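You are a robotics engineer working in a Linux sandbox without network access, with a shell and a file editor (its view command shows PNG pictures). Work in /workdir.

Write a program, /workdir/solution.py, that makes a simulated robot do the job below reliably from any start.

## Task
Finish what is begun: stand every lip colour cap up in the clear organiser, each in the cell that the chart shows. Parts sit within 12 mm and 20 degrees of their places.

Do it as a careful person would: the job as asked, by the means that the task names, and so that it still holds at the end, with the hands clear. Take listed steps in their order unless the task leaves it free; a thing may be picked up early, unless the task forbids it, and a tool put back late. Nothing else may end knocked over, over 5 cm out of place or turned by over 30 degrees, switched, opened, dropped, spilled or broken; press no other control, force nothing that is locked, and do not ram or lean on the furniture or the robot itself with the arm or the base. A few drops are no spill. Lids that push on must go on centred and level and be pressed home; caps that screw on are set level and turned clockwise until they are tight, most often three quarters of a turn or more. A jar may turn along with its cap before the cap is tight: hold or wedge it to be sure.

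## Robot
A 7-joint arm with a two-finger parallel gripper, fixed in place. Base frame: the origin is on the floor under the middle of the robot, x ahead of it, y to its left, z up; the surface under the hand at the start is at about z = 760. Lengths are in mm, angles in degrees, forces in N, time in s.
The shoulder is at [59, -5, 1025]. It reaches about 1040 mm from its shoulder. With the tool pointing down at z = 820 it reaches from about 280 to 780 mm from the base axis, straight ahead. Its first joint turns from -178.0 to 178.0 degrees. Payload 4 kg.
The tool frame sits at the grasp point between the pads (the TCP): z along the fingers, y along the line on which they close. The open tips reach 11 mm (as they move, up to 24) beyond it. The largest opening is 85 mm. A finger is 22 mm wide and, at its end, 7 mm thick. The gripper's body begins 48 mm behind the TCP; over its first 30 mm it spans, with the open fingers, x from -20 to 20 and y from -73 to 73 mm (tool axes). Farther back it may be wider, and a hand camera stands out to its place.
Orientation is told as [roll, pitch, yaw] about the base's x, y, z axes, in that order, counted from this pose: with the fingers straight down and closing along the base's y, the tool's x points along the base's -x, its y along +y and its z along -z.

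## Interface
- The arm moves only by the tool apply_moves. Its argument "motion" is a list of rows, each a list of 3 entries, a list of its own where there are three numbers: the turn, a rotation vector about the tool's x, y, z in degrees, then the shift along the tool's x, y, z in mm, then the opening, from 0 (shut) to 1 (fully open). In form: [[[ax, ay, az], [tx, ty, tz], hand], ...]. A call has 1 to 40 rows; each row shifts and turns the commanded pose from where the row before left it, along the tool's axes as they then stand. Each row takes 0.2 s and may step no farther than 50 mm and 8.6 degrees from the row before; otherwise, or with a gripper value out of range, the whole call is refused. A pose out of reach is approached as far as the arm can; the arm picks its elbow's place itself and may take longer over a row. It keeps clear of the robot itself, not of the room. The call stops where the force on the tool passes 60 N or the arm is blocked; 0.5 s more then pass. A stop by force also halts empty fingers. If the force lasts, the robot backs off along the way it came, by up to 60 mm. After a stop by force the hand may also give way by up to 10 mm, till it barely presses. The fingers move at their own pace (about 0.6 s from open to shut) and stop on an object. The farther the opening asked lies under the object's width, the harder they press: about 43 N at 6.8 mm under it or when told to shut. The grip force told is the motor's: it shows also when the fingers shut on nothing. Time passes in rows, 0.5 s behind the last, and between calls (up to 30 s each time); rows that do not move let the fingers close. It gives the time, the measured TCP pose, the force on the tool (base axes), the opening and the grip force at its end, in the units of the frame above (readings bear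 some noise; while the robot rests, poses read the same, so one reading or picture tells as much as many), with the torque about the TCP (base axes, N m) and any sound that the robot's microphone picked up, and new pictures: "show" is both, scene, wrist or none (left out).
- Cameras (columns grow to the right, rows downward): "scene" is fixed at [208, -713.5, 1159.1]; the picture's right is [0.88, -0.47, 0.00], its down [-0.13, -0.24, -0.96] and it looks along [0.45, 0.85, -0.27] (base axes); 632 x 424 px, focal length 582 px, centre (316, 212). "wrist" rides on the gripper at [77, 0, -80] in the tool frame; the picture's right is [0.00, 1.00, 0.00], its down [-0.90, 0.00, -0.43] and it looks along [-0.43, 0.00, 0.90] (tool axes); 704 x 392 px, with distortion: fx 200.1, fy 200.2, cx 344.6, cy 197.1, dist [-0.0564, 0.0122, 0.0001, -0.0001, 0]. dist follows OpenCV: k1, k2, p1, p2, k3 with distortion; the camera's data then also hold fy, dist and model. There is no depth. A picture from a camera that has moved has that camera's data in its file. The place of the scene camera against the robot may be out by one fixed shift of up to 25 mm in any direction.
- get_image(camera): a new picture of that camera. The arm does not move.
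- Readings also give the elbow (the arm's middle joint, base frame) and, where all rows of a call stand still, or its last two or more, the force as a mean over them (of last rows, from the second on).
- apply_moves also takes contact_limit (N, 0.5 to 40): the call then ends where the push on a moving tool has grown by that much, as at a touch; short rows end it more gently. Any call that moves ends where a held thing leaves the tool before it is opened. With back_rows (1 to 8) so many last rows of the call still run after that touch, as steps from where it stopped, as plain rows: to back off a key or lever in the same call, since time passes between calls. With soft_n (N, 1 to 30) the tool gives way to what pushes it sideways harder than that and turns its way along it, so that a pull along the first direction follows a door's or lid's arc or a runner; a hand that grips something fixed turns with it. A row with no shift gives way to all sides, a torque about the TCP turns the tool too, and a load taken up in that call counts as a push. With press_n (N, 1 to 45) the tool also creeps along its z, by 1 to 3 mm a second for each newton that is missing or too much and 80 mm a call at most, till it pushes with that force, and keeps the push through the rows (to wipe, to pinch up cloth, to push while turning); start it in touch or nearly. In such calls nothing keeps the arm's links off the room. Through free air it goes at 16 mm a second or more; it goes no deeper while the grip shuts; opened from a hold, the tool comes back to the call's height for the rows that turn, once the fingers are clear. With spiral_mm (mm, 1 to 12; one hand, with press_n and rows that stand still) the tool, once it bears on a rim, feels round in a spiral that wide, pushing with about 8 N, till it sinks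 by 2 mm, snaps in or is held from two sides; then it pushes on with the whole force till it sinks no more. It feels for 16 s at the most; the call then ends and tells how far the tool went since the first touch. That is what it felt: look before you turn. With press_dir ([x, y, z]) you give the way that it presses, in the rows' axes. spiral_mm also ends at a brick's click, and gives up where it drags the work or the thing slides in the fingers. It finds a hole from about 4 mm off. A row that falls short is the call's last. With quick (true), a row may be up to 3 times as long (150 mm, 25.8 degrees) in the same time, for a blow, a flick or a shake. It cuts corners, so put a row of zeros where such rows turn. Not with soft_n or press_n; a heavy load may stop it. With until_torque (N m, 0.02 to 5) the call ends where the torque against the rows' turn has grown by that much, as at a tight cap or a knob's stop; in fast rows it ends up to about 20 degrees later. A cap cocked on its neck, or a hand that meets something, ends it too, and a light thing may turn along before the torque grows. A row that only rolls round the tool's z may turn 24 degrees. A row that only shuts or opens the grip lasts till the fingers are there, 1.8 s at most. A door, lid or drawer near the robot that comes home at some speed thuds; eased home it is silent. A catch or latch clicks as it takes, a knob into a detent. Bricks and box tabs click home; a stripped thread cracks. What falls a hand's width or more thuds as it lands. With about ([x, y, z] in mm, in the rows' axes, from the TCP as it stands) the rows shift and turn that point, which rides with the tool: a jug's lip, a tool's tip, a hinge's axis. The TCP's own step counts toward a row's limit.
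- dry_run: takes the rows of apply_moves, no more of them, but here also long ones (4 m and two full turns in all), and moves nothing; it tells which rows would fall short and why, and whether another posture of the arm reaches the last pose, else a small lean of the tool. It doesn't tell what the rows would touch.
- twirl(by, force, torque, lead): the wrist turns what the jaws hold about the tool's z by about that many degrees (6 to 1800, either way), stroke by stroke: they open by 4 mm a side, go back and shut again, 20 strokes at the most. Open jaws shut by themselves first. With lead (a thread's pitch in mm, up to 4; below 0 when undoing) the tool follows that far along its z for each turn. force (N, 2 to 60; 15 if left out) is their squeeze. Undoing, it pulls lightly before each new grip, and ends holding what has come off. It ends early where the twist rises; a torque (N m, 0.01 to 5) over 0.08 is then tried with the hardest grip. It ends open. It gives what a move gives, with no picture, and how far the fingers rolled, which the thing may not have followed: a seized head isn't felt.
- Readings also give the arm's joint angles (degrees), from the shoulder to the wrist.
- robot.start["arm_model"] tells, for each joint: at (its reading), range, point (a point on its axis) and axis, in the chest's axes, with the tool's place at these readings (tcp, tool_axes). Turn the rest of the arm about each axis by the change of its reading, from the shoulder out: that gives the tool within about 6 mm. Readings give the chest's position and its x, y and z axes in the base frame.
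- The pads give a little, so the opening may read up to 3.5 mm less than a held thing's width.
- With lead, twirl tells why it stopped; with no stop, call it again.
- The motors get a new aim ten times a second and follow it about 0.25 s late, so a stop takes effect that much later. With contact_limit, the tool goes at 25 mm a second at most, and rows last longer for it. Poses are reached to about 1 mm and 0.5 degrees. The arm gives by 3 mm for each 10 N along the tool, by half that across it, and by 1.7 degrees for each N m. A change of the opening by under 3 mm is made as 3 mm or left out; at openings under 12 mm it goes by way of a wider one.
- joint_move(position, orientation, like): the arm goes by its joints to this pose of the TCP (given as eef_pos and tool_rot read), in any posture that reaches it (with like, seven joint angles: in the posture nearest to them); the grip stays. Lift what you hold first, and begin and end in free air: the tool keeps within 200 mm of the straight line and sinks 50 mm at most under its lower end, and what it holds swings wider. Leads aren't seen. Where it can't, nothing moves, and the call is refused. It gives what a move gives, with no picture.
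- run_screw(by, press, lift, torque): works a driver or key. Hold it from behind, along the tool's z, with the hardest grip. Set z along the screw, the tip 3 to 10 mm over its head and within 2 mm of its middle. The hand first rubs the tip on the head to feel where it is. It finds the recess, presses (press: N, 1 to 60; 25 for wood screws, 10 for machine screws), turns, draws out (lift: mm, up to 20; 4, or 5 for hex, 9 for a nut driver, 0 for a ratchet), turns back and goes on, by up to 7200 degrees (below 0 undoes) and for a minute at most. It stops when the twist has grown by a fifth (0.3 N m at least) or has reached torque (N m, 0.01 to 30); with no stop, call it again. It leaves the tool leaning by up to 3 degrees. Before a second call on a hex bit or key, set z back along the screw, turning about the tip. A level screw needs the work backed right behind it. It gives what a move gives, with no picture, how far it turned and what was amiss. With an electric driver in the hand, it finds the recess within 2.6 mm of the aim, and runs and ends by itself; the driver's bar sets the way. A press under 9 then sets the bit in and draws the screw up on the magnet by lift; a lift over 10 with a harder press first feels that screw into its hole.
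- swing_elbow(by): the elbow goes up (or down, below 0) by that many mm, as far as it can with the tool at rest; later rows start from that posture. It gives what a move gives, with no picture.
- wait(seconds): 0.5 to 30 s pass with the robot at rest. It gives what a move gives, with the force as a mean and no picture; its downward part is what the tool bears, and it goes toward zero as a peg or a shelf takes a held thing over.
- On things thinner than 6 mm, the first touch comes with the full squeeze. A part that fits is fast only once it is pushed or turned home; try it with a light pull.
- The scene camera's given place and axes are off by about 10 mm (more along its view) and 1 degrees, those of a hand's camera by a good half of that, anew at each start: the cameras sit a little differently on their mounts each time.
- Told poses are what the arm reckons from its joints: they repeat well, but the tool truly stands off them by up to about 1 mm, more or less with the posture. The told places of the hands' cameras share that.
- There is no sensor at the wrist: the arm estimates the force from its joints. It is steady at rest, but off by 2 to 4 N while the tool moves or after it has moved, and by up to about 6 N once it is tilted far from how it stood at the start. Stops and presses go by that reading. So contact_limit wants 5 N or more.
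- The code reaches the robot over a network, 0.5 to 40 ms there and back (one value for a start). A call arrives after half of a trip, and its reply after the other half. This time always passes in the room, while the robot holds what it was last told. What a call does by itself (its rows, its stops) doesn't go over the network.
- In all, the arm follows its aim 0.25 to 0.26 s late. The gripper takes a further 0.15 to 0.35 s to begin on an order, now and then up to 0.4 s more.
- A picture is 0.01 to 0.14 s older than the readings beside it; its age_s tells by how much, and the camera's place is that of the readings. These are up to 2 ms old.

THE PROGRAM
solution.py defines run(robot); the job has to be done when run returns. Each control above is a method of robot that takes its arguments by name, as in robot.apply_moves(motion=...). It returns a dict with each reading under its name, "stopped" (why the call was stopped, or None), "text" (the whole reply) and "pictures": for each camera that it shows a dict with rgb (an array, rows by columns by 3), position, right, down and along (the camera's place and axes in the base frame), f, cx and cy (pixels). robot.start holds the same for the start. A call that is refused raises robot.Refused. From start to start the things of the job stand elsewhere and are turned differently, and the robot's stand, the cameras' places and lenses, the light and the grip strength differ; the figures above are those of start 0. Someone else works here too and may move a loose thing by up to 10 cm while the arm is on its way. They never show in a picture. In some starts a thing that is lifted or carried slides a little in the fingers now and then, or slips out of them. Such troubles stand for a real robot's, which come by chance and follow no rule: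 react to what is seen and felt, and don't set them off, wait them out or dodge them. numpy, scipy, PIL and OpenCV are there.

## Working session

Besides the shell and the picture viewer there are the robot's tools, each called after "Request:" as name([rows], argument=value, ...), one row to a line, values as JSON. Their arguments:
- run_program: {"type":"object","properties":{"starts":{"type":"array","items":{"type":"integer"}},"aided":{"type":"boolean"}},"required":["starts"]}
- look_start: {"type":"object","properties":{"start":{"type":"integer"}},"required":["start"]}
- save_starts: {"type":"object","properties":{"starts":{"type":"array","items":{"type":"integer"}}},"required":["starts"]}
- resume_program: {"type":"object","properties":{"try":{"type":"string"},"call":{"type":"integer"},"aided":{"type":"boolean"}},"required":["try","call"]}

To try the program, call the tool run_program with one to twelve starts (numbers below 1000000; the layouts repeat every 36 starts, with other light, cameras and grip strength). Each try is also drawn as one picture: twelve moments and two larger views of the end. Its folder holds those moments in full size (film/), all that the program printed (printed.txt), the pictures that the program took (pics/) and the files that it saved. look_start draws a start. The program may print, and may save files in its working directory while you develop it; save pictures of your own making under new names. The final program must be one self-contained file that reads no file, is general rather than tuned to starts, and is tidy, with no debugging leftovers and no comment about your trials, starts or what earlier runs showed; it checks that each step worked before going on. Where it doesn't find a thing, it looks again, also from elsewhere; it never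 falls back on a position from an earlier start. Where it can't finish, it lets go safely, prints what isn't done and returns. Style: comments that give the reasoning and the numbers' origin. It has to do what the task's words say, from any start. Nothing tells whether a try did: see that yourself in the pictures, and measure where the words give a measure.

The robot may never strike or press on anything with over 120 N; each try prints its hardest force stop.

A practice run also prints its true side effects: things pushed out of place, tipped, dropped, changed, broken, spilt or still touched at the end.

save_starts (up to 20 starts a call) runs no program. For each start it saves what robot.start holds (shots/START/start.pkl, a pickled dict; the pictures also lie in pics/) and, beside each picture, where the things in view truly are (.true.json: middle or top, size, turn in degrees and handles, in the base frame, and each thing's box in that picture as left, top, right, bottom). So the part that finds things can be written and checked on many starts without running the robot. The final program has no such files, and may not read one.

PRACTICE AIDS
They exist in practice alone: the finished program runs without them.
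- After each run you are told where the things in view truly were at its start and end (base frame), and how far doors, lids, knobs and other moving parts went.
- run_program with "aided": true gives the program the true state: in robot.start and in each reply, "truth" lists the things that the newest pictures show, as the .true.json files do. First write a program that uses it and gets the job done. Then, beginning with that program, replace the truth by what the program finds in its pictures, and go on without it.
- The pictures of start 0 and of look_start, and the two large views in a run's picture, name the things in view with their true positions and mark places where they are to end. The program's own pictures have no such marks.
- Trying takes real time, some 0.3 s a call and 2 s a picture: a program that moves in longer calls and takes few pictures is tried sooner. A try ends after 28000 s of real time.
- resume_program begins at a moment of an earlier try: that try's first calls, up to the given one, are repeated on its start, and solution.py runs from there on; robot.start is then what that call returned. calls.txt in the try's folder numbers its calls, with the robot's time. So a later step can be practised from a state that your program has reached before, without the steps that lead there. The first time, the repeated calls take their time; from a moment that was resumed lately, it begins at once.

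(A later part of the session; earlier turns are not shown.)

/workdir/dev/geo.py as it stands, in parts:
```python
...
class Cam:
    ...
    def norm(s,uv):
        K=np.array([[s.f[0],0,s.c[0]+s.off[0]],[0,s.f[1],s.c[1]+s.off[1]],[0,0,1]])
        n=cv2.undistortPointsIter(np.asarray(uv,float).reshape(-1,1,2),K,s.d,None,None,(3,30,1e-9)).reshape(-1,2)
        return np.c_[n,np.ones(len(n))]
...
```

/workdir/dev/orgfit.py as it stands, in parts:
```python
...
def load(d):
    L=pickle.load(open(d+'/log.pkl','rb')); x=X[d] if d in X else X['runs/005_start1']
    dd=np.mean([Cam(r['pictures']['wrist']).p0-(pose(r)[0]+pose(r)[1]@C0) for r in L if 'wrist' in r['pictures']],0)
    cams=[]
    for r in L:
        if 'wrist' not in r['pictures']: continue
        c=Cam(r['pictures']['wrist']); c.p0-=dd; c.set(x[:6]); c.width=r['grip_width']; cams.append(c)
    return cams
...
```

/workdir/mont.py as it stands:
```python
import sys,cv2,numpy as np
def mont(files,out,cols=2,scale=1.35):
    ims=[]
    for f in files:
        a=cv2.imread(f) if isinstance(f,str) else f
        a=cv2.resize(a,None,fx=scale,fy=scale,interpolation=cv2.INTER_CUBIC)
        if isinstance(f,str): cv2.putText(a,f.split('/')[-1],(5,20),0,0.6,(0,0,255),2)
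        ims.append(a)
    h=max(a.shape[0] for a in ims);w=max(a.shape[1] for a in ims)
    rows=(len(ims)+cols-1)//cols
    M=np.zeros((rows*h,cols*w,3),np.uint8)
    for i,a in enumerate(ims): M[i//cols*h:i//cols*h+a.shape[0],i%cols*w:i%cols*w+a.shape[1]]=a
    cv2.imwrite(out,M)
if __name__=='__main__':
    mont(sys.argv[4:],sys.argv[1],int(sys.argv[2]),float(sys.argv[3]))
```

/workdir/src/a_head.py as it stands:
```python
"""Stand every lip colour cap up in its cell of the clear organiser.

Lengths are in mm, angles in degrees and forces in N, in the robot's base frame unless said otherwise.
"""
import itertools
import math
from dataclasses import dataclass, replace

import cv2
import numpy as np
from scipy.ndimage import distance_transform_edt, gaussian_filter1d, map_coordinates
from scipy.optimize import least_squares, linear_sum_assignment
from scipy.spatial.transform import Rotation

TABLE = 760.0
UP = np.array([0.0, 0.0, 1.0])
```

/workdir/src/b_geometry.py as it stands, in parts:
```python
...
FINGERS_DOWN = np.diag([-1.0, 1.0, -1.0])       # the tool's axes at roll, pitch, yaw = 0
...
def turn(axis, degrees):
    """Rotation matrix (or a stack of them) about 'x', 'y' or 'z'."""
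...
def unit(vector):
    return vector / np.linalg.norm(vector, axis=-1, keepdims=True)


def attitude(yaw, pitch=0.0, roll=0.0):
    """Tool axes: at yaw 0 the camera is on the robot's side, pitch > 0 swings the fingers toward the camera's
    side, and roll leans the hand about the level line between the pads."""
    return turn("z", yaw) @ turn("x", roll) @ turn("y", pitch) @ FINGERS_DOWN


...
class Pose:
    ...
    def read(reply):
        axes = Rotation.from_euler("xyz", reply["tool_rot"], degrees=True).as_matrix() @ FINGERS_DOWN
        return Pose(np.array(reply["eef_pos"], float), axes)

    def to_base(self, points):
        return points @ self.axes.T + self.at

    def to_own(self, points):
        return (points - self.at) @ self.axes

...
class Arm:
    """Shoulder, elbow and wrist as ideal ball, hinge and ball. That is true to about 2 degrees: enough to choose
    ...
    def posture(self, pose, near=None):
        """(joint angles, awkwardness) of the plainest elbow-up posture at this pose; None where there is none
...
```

View /tmp/a.png

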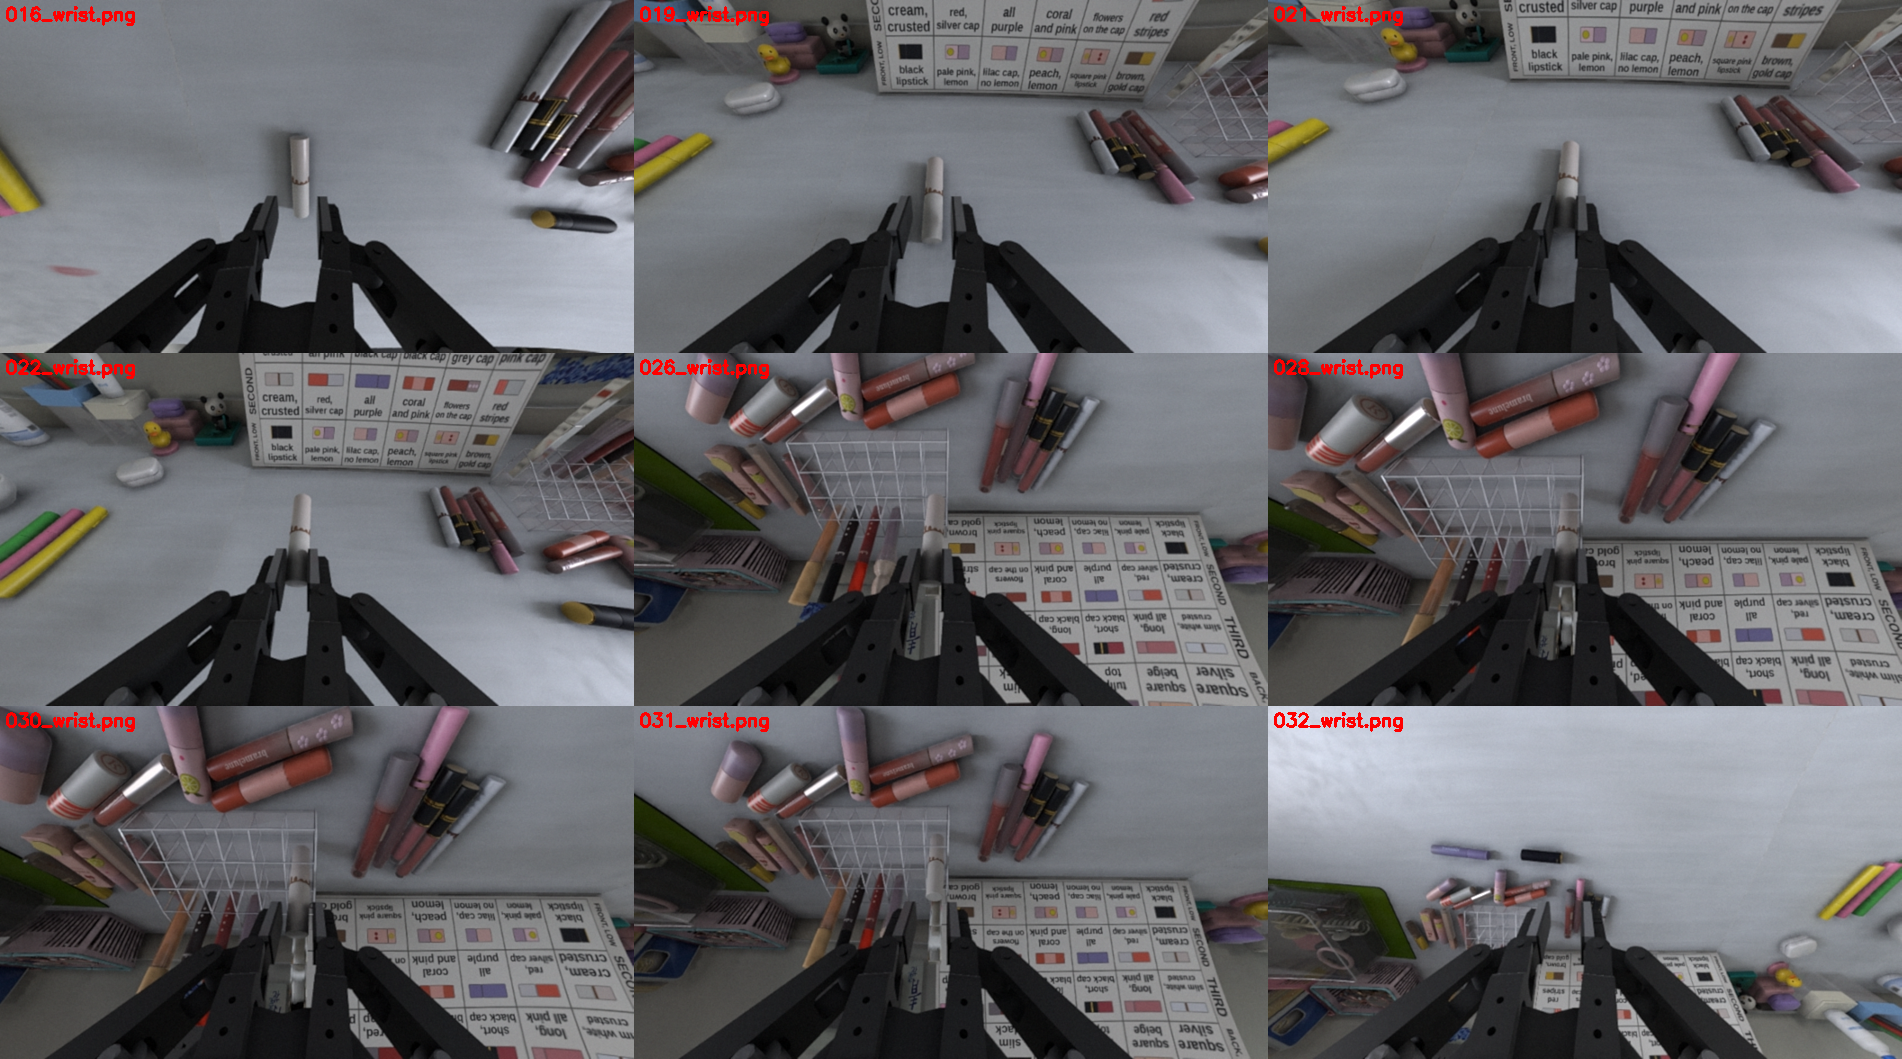

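```bash
cd /workdir; cat > src/c_camera.py <<'E'
# ---------------------------------------------------------------- the hand camera

# Where the camera nominally sits in the tool frame; the axes are the picture's right, down and along.
NOMINAL_MOUNT = Pose(np.array([77.1, 0.0, -80.6]), turn("y", -25.49) @ turn("z", 90))

# Straight edges of the outline of the open gripper's +y half (tool frame, from - to), ordered so that the
# background lies on the same side of each. They were measured in the hand camera's pictures.
FINGER_EDGES = np.array([
    [[9.52, -43.67, 8.75], [9.54, -48.60, 8.76]], [[-5.65, -42.55, 10.48], [6.62, -42.56, 10.48]],
    [[-10.99, -42.53, -24.60], [-10.99, -42.55, 4.85]], [[6.67, -55.90, -6.80], [6.67, -56.04, -21.80]],
    [[11.76, -73.70, -42.36], [11.76, -71.07, -63.28]], [[6.52, -61.90, -31.55], [6.52, -66.46, -33.22]],
    [[9.62, -8.44, -48.71], [9.63, -14.52, -48.69]], [[9.62, -0.97, -50.56], [9.62, -6.66, -49.03]],
    [[16.85, -39.73, -55.67], [16.85, -35.74, -60.37]]])


class View:
    """A picture of the hand camera, with the tool's pose and the opening at which it was taken."""

    def __init__(self, picture, tool, opening, mount):
        self.rgb = picture["rgb"].astype(np.float32)
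        self.grey = self.rgb.mean(axis=2)
        self.focal = np.array([picture["f"], picture["fy"]])
        self.centre = np.array([picture["cx"], picture["cy"]]) - 0.5        # told from a pixel's corner
        self.distortion = picture["dist"]
        self.tool, self.opening = tool, opening
        self.mount_at(mount)

    def mount_at(self, mount):
        self.camera = Pose(self.tool.to_base(mount.at), self.tool.axes @ mount.axes)

    def project(self, points):
        """Pixels (column, row) of base-frame points; far outside the picture for those that it can't show."""
        x, y, depth = np.moveaxis(self.camera.to_own(points), -1, 0)
        x, y = x / np.maximum(depth, 1), y / np.maximum(depth, 1)
        r2 = np.minimum(x * x + y * y, 6)       # the picture's corners lie at 5; beyond, the polynomial is void
        k1, k2, p1, p2, _ = self.distortion
        gain = 1 + r2 * (k1 + r2 * k2)
        lens = np.stack([x * gain + 2 * p1 * x * y + p2 * (r2 + 2 * x * x),
                         y * gain + p1 * (r2 + 2 * y * y) + 2 * p2 * x * y], axis=-1)
        return lens * self.focal + self.centre

    def inside(self, pixels, border=3):
        return ((pixels > border) & (pixels < np.array(self.grey.shape[::-1]) - 1 - border)).all(axis=-1)


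def sample(image, pixels):
    """The image at pixels of any array shape, interpolated."""
    flat = pixels.reshape(-1, 2).astype(np.float32)
    rows = np.resize(flat, (-(-len(flat) // 1024), 1024, 2))        # OpenCV limits the side of a map
    values = cv2.remap(image, rows, None, cv2.INTER_LINEAR, borderMode=cv2.BORDER_REPLICATE)
    return values.reshape((-1,) + image.shape[2:])[:len(flat)].reshape(pixels.shape[:-1] + image.shape[2:])


def across(view, points, directions):
    """Pixels of points on lines in space, and the lines' unit normals in the picture."""
    pixels = view.project(points)
    tangent = unit(view.project(points + 0.2 * unit(directions)) - pixels + 1e-9)
    return pixels, np.stack([-tangent[..., 1], tangent[..., 0]], axis=-1)


def strongest(grey, pixels, normals, reach, order):
    """Within reach (pixels) along each normal: where the picture brightens fastest (order 1) or has its
    brightest thin line (order 2), to a fraction of a pixel, and how strongly; 0 where there is no such peak."""
    steps = np.arange(-reach - 3, reach + 3.01, 0.25)
    tangents = normals[:, ::-1] * [1, -1]
    grid = pixels[:, None, None] + normals[:, None, None] * steps[:, None, None]
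    grid = grid + tangents[:, None, None] * np.array([[-1.0], [0.0], [1.0]])
    profile = map_coordinates(grey, [grid[..., 1], grid[..., 0]], order=3, mode="nearest").mean(axis=2)
    response = gaussian_filter1d(profile, 3.2, axis=1, order=order, truncate=6) * (4 if order == 1 else -16)
    peak = 12 + response[:, 12:-12].argmax(axis=1)
    before, at, after = (response[np.arange(len(peak)), peak + k] for k in (-1, 0, 1))
    offset = steps[peak] + 0.125 * (before - after) / np.minimum(before - 2 * at + after, -1e-9)
    is_peak = (at > before) & (at > after)
    return pixels + normals * np.where(is_peak, offset, 0)[:, None], np.where(is_peak, at, 0)


def calibrate_mount(views):
    """The camera's true place on the hand, from the open fingers' outline in several pictures of the table.
    It sits up to about 12 mm and 0.8 degrees off the nominal one, far more than a cell forgives."""
    # The gripper is the only thing that is dark in all the pictures.
    grey = np.sort([view.grey for view in views], axis=0)[-3:].mean(axis=0)
    view = View({"rgb": grey[..., None], "f": views[0].focal[0], "fy": views[0].focal[1],
                 "cx": views[0].centre[0] + 0.5, "cy": views[0].centre[1] + 0.5, "dist": views[0].distortion},
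                Pose(np.zeros(3), np.eye(3)), 85, NOMINAL_MOUNT)
    edges = np.concatenate([FINGER_EDGES, FINGER_EDGES[:, ::-1] * [1, -1, 1]])
    directions = np.repeat(edges[:, 1] - edges[:, 0], 8, axis=0)
    points = np.linspace(edges[:, 0], edges[:, 1], 8, axis=1).reshape(-1, 3)

    def mount(error):
        axes = NOMINAL_MOUNT.axes @ Rotation.from_rotvec(error[3:6], degrees=True).as_matrix()
        return Pose(NOMINAL_MOUNT.to_base(error[:3]), axes)

    shifts = np.array(list(itertools.product(np.arange(-18, 18.1, 1.2), repeat=3)))
    normals = across(view, points, directions)[1][1::3]
    pixels = view.project(points[1::3] - (shifts @ NOMINAL_MOUNT.axes.T)[:, None])
    log_grey = np.log(grey + 10)
    contrast = sample(log_grey, pixels + 3 * normals) - sample(log_grey, pixels - 3 * normals)
    error = np.r_[shifts[np.minimum(contrast, 0.8).mean(axis=1).argmax()], 0, 0, 0, 0]
    for reach in (5, 3, 2):
        view.mount_at(mount(error))
        pixels, normals = across(view, points, directions)
        found, strength = strongest(grey, pixels, normals, reach, order=1)
        good = (strength > 0.06 * np.median(grey)) & view.inside(pixels)

        def misfit(error):      # the seventh number is how far blur widens the outline; the tail is the prior
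            view.mount_at(mount(error))
            gaps = ((view.project(points) - found) * normals).sum(axis=1) + error[6]
            return np.r_[gaps[good], error * [0.03, 0.03, 0.03, 0.4, 0.4, 0.4, 0.5]]

        error = least_squares(misfit, error, loss="soft_l1", f_scale=0.3).x
    if good.mean() < 0.6 or np.median(abs(misfit(error))) > 0.4:
        return None
    return mount(error)
E
cat > dev/survey_main.py <<'E'
import pickle,time
def trace(*a): print(*a,file=open('trace.txt','a'))
def run(robot):
    np.set_printoptions(suppress=True,precision=1,linewidth=200)
    arm=Arm(robot.start); log=[robot.start]; t0=time.time()
    def rec(r,tag):
        log.append(r); trace(tag,'wall %.1f'%(time.time()-t0),r['clock'],r['eef_pos'],r['tool_rot'],r['joint angles'],r['stopped']); return r
    def swing(p,look=True):
        q=arm.posture(p,np.array(log[-1]['joint angles']))[0]
        rot=Rotation.from_matrix(p.axes@FINGERS_DOWN).as_euler('xyz',degrees=True)
        rec(robot.joint_move(position=p.at.tolist(),orientation=rot.tolist(),like=q.tolist()),f'swing {p.at} {q}')
        if look: rec(robot.get_image(camera='wrist'),'look')
    def line(at):
        p=Pose.read(log[-1]); d=p.to_own(np.array(at,float)); n=int(np.ceil(np.linalg.norm(d)/48))
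        rec(robot.apply_moves(motion=[[[0,0,0],(d/n).tolist(),1]]*n+[[[0,0,0],[0,0,0],1]],show='wrist'),'line')
    A=attitude(180,20)
    swing(Pose(np.array([520.,-190,975]),A))
    for p in((680,-190),(680,0),(520,0),(520,190),(680,190),(560,380)): line([*p,975])
    swing(Pose(np.array([660.,250,950]),attitude(180,65)))
    if TEST:
        swing(Pose(np.array([560.,350,850]),attitude(200,62)),False)
        swing(Pose(np.array([660.,0,960]),attitude(0,-28)))
        swing(Pose(np.array([560.,-150,950]),attitude(100,10)),False)
        swing(Pose(np.array([560.,350,850]),attitude(200,0)),False)
        swing(Pose(np.array([560.,350,880]),attitude(200,0)),False)
        r=robot.dry_run(motion=[[[0,0,0],[0,0,50],1]]); trace(time.time()-t0,r['text'],[k for k in r])
        r=robot.dry_run(motion=[[[0,0,0],[500,0,0],1]]); trace(time.time()-t0,r['text'],r['stopped'])
        trace(log[-1]['text'])
        rec(robot.apply_moves(motion=[[[0,0,0],[0,0,0],0]]),'shut'); trace(log[-1]['text'])
    pickle.dump(log,open('log.pkl','wb'))
E
(cat src/a_head.py; echo; echo; cat src/b_geometry.py;echo; echo; cat src/c_camera.py; echo "TEST=1"; cat dev/survey_main.py) > solution.py
```

```text
(no output)
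```

Request:
run_program(starts=[13])

```text
start 13: the program crashed; ended at 9 s after 2 calls; force stops 0; side effects: none; picture: runs/009_start13/film.png
truly, at the start (base frame, mm): clear lipstick organiser middle [478.0, 102.0, 791.0], turned -94.0 degrees; black lipstick middle [568.0, 135.0, 770.0], turned -166.0 degrees; pale pink lemon-print lip gloss middle [611.0, 59.0, 769.0], turned 76.0 degrees; lilac-cap lip gloss middle [619.0, -67.0, 769.0], turned 22.0 degrees; peach lemon-print lip gloss middle [787.0, -50.0, 769.0], turned -97.0 degrees; square pink lipstick middle [671.0, -107.0, 771.0], turned -98.0 degrees; gold-cap lip gloss middle [759.0, -145.0, 768.0], turned -80.0 degrees; crusted cream lip oil middle [683.0, 281.0, 768.0], turned 81.0 degrees; silver-cap lip gloss middle [638.0, -18.0, 768.0], turned 24.0 degrees; purple lip cream middle [578.0, -55.0, 768.0], turned -14.0 degrees; coral and pink lip tint middle [620.0, 115.0, 768.0], turned -161.0 degrees; flower-cap lip gloss middle [606.0, 101.0, 767.0], turned 15.0 degrees; red-striped lip tint middle [631.0, -46.0, 769.0], turned 23.0 degrees; crusted white lip tint middle [687.0, 262.0, 766.0], turned 82.0 degrees; clear pink lip gloss middle [758.0, -7.0, 768.0], turned -86.0 degrees; short pink black-cap lip gloss middle [672.0, 224.0, 768.0], turned 83.0 degrees
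truly, at the end (base frame, mm): clear lipstick organiser middle [478.0, 102.0, 791.0], turned -94.0 degrees; black lipstick middle [568.0, 135.0, 770.0], turned -166.0 degrees; pale pink lemon-print lip gloss middle [611.0, 59.0, 769.0], turned 76.0 degrees; lilac-cap lip gloss middle [619.0, -67.0, 769.0], turned 22.0 degrees; peach lemon-print lip gloss middle [787.0, -50.0, 769.0], turned -97.0 degrees; square pink lipstick middle [671.0, -107.0, 771.0], turned -98.0 degrees; gold-cap lip gloss middle [759.0, -145.0, 768.0], turned -80.0 degrees; crusted cream lip oil middle [683.0, 281.0, 768.0], turned 81.0 degrees; silver-cap lip gloss middle [638.0, -18.0, 768.0], turned 24.0 degrees; purple lip cream middle [578.0, -55.0, 768.0], turned -14.0 degrees; coral and pink lip tint middle [620.0, 115.0, 768.0], turned -161.0 degrees; flower-cap lip gloss middle [606.0, 101.0, 767.0], turned 15.0 degrees; red-striped lip tint middle [631.0, -46.0, 769.0], turned 23.0 degrees; crusted white lip tint middle [687.0, 262.0, 766.0], turned 82.0 degrees; clear pink lip gloss middle [758.0, -7.0, 768.0], turned -86.0 degrees; short pink black-cap lip gloss middle [672.0, 224.0, 768.0], turned 83.0 degrees
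Traceback (most recent call last):
  File "solution.py", line 265, in run
    swing(Pose(np.array([520.,-190,975]),A))
    ~~~~~^^^^^^^^^^^^^^^^^^^^^^^^^^^^^^^^^^^
  File "solution.py", line 260, in swing
    if look: rec(robot.get_image(camera='wrist'),'look')
             ~~~^^^^^^^^^^^^^^^^^^^^^^^^^^^^^^^^^^^^^^^^
  File "solution.py", line 255, in rec
    log.append(r); trace(tag,'wall %.1f'%(time.time()-t0),r['clock'],r['eef_pos'],r['tool_rot'],r['joint angles'],r['stopped']); return r
                                                          ~^^^^^^^^^
KeyError: 'clock'
```

```bash
cd /workdir; cat runs/009_start13/trace.txt | cut -c1-330; python mont.py /tmp/a.png 3 0.9 $(ls runs/009_start13/pics/*wrist.png | tail -9)
```

```text
swing [ 520. -190.  975.] [-36.6  18.3 -11.  102.3  -8.1  42.   31.9] wall 3.9 9.0 [520.2, -190.1, 975.1] [-0.1, 20.0, 179.9] [-37.9, 18.8, -12.4, 101.8, -7.4, 42.1, 31.4] None
```

View /tmp/a.png

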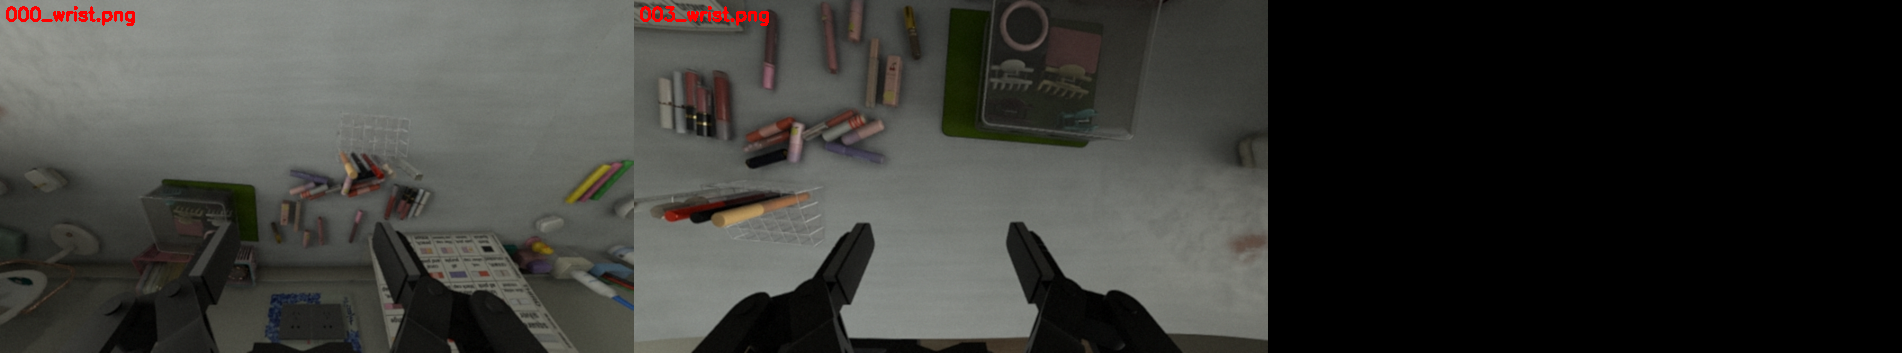

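```bash
cd /workdir; python - <<'E'
s=open('dev/survey_main.py').read()
s=s.replace("if look: rec(robot.get_image(camera='wrist'),'look')","if look: rec(robot.apply_moves(motion=[[[0,0,0],[0,0,0],1]],show='wrist'),'look')")
open('dev/survey_main.py','w').write(s)
E
(cat src/a_head.py; echo; echo; cat src/b_geometry.py;echo; echo; cat src/c_camera.py; echo "TEST=1"; cat dev/survey_main.py) > solution.py
```

```text
(no output)
```

Request:
run_program(starts=[13], aided=true)

```text
start 13: the program ran to its end; ended at 55 s after 19 calls; force stops 0; side effects: none; picture: runs/010_start13/film.png
truly, at the start (base frame, mm): clear lipstick organiser middle [478.0, 102.0, 791.0], turned -94.0 degrees; black lipstick middle [568.0, 135.0, 770.0], turned -166.0 degrees; pale pink lemon-print lip gloss middle [611.0, 59.0, 769.0], turned 76.0 degrees; lilac-cap lip gloss middle [619.0, -67.0, 769.0], turned 22.0 degrees; peach lemon-print lip gloss middle [787.0, -50.0, 769.0], turned -97.0 degrees; square pink lipstick middle [671.0, -107.0, 771.0], turned -98.0 degrees; gold-cap lip gloss middle [759.0, -145.0, 768.0], turned -80.0 degrees; crusted cream lip oil middle [683.0, 281.0, 768.0], turned 81.0 degrees; silver-cap lip gloss middle [638.0, -18.0, 768.0], turned 24.0 degrees; purple lip cream middle [578.0, -55.0, 768.0], turned -14.0 degrees; coral and pink lip tint middle [620.0, 115.0, 768.0], turned -161.0 degrees; flower-cap lip gloss middle [606.0, 101.0, 767.0], turned 15.0 degrees; red-striped lip tint middle [631.0, -46.0, 769.0], turned 23.0 degrees; crusted white lip tint middle [687.0, 262.0, 766.0], turned 82.0 degrees; clear pink lip gloss middle [758.0, -7.0, 768.0], turned -86.0 degrees; short pink black-cap lip gloss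 middle [672.0, 224.0, 768.0], turned 83.0 degrees
truly, at the end (base frame, mm): clear lipstick organiser middle [478.0, 102.0, 791.0], turned -94.0 degrees; black lipstick middle [568.0, 135.0, 770.0], turned -166.0 degrees; pale pink lemon-print lip gloss middle [611.0, 59.0, 769.0], turned 76.0 degrees; lilac-cap lip gloss middle [619.0, -67.0, 769.0], turned 22.0 degrees; square pink lipstick middle [671.0, -107.0, 771.0], turned -98.0 degrees; crusted cream lip oil middle [683.0, 281.0, 768.0], turned 81.0 degrees; silver-cap lip gloss middle [638.0, -18.0, 768.0], turned 24.0 degrees; purple lip cream middle [578.0, -55.0, 768.0], turned -14.0 degrees; coral and pink lip tint middle [620.0, 115.0, 768.0], turned -161.0 degrees; flower-cap lip gloss middle [606.0, 101.0, 767.0], turned 15.0 degrees; red-striped lip tint middle [631.0, -46.0, 769.0], turned 23.0 degrees; crusted white lip tint middle [687.0, 262.0, 766.0], turned 82.0 degrees; clear pink lip gloss middle [758.0, -7.0, 768.0], turned -86.0 degrees; short pink black-cap lip gloss middle [672.0, 224.0, 768.0], turned 83.0 degrees; long red black-cap lip gloss middle [690.0, 239.0, 768.0], turned 83.0 degrees; frosted-cap lip tint middle [677.0, 190.0, 769.0], turned 86.0 degrees
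```

```bash
cd /workdir; cat runs/010_start13/trace.txt | cut -c1-400; python mont.py /tmp/a.png 3 0.9 $(ls runs/010_start13/pics/*wrist.png | tail -9)
```

```text
swing [ 520. -190.  975.] [-36.6  18.3 -11.  102.3  -8.1  42.   31.9] wall 4.8 9.0 [519.8, -190.2, 975.1] [-0.1, 20.0, 180.0] [-36.9, 18.6, -11.0, 102.0, -8.3, 42.1, 32.3] None
look wall 7.2 9.7 [519.9, -190.2, 975.1] [-0.1, 20.0, 179.9] [-36.9, 18.7, -11.0, 102.0, -8.3, 42.1, 32.2] None
line wall 9.0 11.4 [680.2, -189.1, 974.6] [-0.1, 20.0, 179.9] [-24.3, 36.7, -7.2, 71.6, -2.8, 53.0, 20.5] None
line wall 11.2 13.1 [679.6, -0.4, 974.9] [-0.1, 20.1, 180.0] [-2.2, 31.9, -3.3, 79.9, 2.3, 48.2, -1.5] None
line wall 12.7 14.6 [519.5, 0.1, 975.4] [-0.1, 20.1, 179.9] [-3.9, 12.3, -4.4, 110.5, 1.5, 37.1, -1.2] None
line wall 14.7 16.3 [520.0, 190.2, 974.5] [-0.1, 20.0, 179.9] [24.6, 18.3, -4.4, 102.2, 15.9, 42.9, -38.8] None
line wall 16.5 17.8 [680.1, 189.9, 974.5] [-0.1, 20.0, 179.9] [17.5, 36.6, -4.7, 71.7, 12.1, 53.6, -26.5] None
line wall 18.5 19.7 [559.4, 380.0, 975.0] [-0.1, 20.0, 179.9] [43.3, 36.2, -1.0, 72.1, 17.0, 58.1, -51.4] None
swing [660. 250. 950.] [ 42.6  37.8   6.5 114.1 -51.4 -41.8  21. ] wall 21.6 25.4 [659.9, 250.7, 950.2] [0.2, 64.9, -179.9] [43.5, 37.6, 7.8, 114.3, -51.3, -41.1, 20.6] None
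look wall 23.7 26.1 [660.1, 250.6, 950.1] [0.2, 64.9, -179.9] [43.5, 37.7, 7.8, 114.2, -51.4, -41.1, 20.6] None
swing [560. 350. 850.] [ 46.5  47.9   0.  124.5 -28.7 -55.3   4.1] wall 24.6 28.0 [559.3, 350.9, 850.1] [-0.3, 61.8, -160.2] [45.8, 47.8, -0.7, 124.5, -28.7, -55.2, 4.6] None
swing [660.   0. 960.] [-20.6  29.3 -30.8  95.6  30.1  33.3 155.1] wall 28.5 36.2 [660.0, -0.2, 959.8] [0.0, -28.1, 0.1] [-20.9, 30.3, -31.2, 94.9, 31.1, 33.3, 154.7] None
look wall 30.7 37.0 [660.0, 0.2, 960.4] [-0.1, -28.2, 0.1] [-20.8, 30.3, -31.1, 94.9, 31.1, 33.2, 154.7] None
swing [ 560. -150.  950.] [ -6.7  30.8   7.1  84.1   6.4  61.5 -70.1] wall 37.2 48.9 [559.4, -150.1, 950.0] [-0.1, 10.1, 100.1] [-5.6, 30.5, 9.1, 84.6, 5.3, 61.1, -69.0] None
swing [560. 350. 850.] [ 35.   50.6  -0.   64.3   0.   65.1 -15. ] wall 39.6 52.4 [559.5, 350.0, 849.6] [0.1, -0.1, -160.1] [34.5, 50.7, -0.9, 64.2, 0.8, 65.2, -15.5] None
swing [560. 350. 880.] [ 35.   48.8  -0.   62.1  -0.   69.1 -15. ] wall 40.3 53.3 [559.6, 350.4, 880.2] [0.0, 0.0, -160.2] [34.5, 48.8, -0.9, 62.1, 0.7, 69.1, -15.5] None
40.42126512527466 every row is in reach ['stopped', 'text', 'every row is in reach', 'truth', 'pictures']
40.75968861579895 would fall short: row 1 (row 1: joint 4 at its end (1 is at the shoulder); short by 390.0 mm and 0.0 degrees; no clear posture reaches the last pose from here) None
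clock: 53.3
eef_pos: [559.6, 350.4, 880.2]
tool_rot: [0.0, 0.0, -160.2]
wrist_force: [-1.3, -0.7, 1.5]
ft_torque: [0.08, -0.21, 0.04]
grip_width: 85.1
gripper_force: 0.0
joint angles: [34.5, 48.8, -0.9, 62.1, 0.7, 69.1, -15.5]
elbow: [324.0, 175.1, 1302.0]
chest position: [0.0, -0.1, 1024.9]
chest axes: [[1.0, 0.0, 0.0], [0.0, 1.0, 0.0], [0.0, 0.0, 1.0]]
shut wall 41.6 54.8 [559.7, 350.4, 880.1] [0.0, 0.0, -160.2] [34.5, 48.9, -0.9, 62.1, 0.7, 69.1, -15.5] None
clock: 54.8
eef_pos: [559.7, 350.4, 880.1]
tool_rot: [0.0, 0.0, -160.2]
wrist_force: [-1.3, -0.7, 1.4]
mean force: [-1.26, -0.7, 1.4]
ft_torque: [0.07, -0.22, 0.05]
grip_width: 0.0
gripper_force: 29.0
joint angles: [34.5, 48.9, -0.9, 62.1, 0.7, 69.1, -15.5]
elbow: [324.0, 175.1, 1302.0]
joints allow a turn about the tool's z of: [180.0, -220.0]
chest position: [0.0, -0.1, 1024.9]
chest axes: [[1.0, 0.0, 0.0], [0.0, 1.0, 0.0], [0.0, 0.0, 1.0]]
```

View /tmp/a.png

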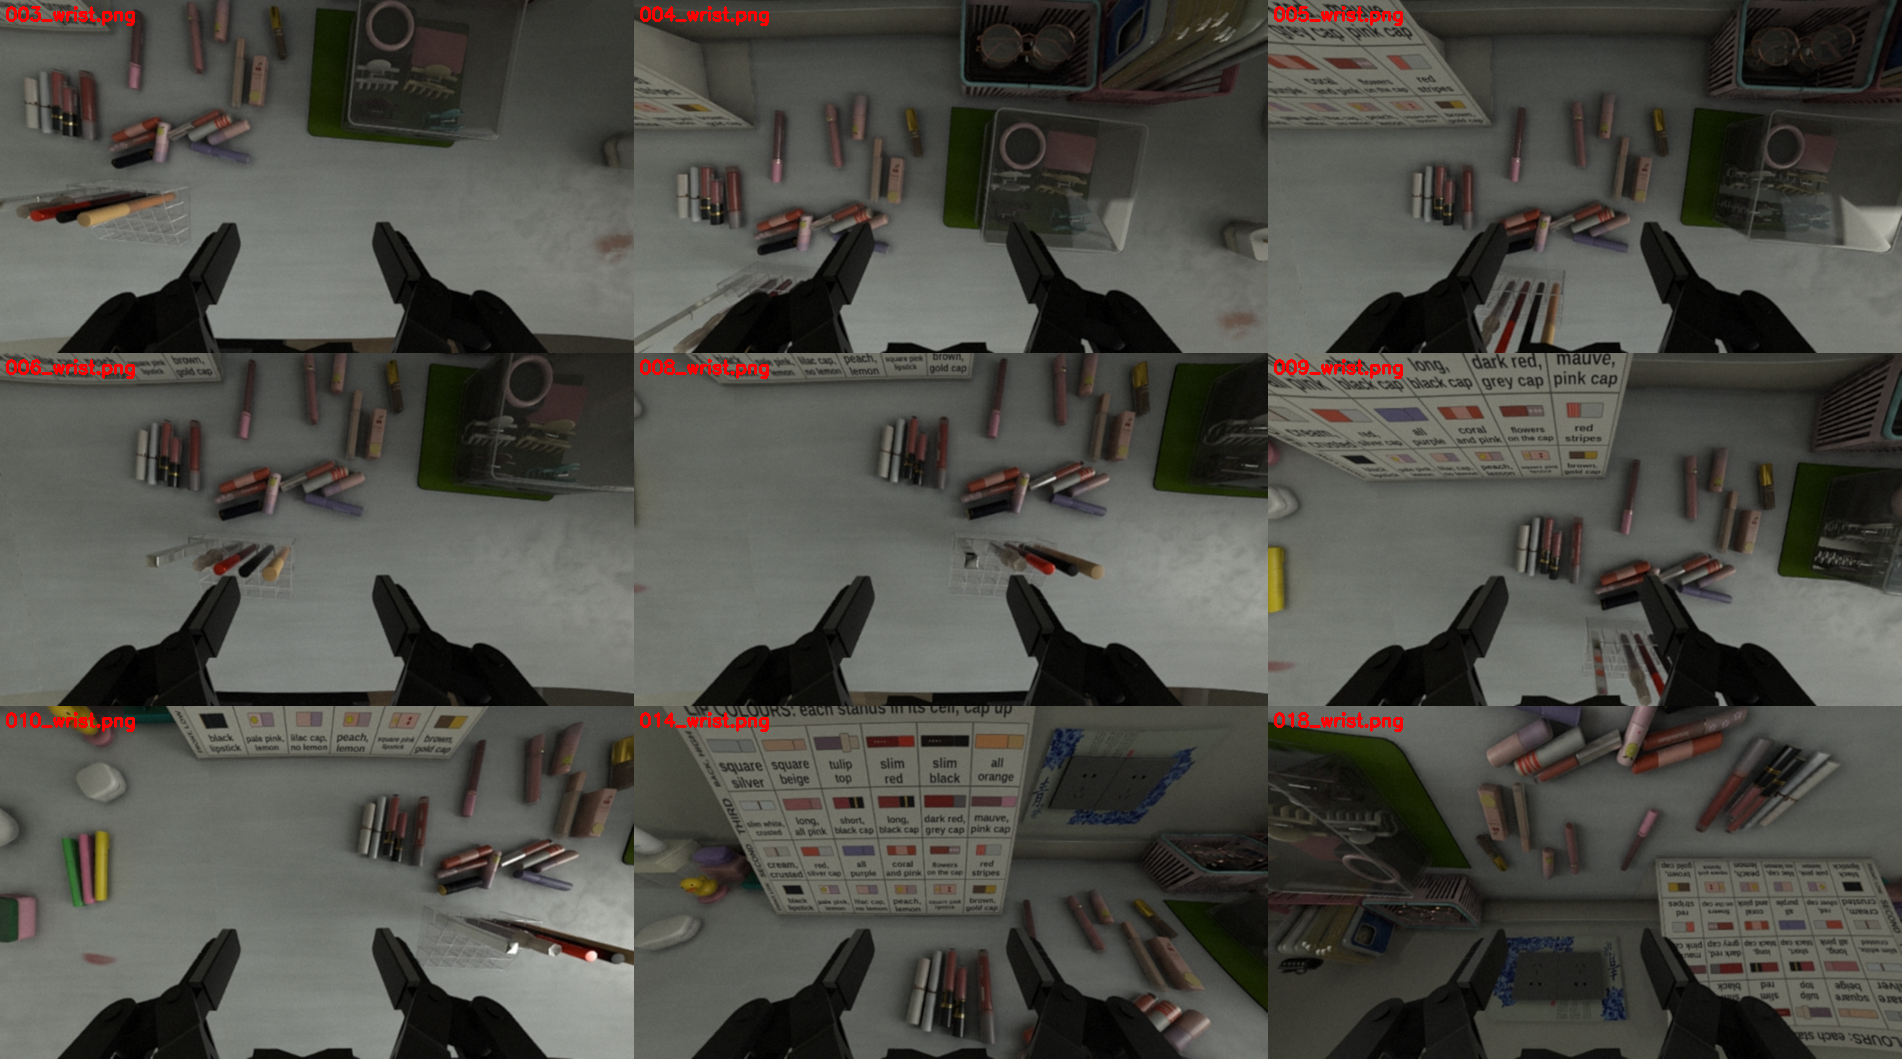

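```bash
cd /workdir; python - <<'E'
import pickle
L=pickle.load(open('runs/010_start13/log.pkl','rb')); th={}
for i,r in enumerate(L):
    t=r.get('truth'); print(i,type(t).__name__,t and len(t),list(r['pictures']),end='; ')
    for x in t or []: th[x['name']]=x
print()
for k,t in list(th.items())[15:]: print(t)
L=pickle.load(open('runs/008_start19/log.pkl','rb')); th2={}
for r in L:
    for x in r.get('truth') or []: th2.setdefault(x['name'],x)
for k,t in list(th2.items())[16:]: print(t)
print([x for x in L[27]['truth'] if 'cream' in x['name']])
E
```

```text
0 list 16 ['scene', 'wrist']; 1 list 16 []; 2 list 16 ['wrist']; 3 list 16 ['wrist']; 4 list 16 ['wrist']; 5 list 16 ['wrist']; 6 list 16 ['wrist']; 7 list 16 ['wrist']; 8 list 16 ['wrist']; 9 list 16 []; 10 list 16 ['wrist']; 11 list 16 []; 12 list 16 []; 13 list 16 ['wrist']; 14 list 16 []; 15 list 16 []; 16 list 16 []; 17 list 16 []; 
{'name': 'short pink black-cap lip gloss', 'centre': [672.0, 224.0, 768.0], 'size': [16.0, 16.0, 54.0], 'yaw': 83.0, 'tilt': 90, 'foot_top_z': [760.0, 776.0]}
[{'name': 'crusted cream lip oil', 'centre': [684.0, 27.0, 796.0], 'size': [16.0, 16.0, 51.0], 'yaw': -102.0, 'tilt': 0, 'foot_top_z': [771.0, 822.0]}, {'name': 'purple lip cream', 'centre': [531.0, -109.0, 768.0], 'size': [17.0, 17.0, 74.0], 'yaw': -7.0, 'tilt': 90, 'foot_top_z': [757.0, 780.0]}]
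```

```bash
cd /workdir; sed -i 's/^TEST=1/TEST=0/' solution.py
```

```text
(no output)
```

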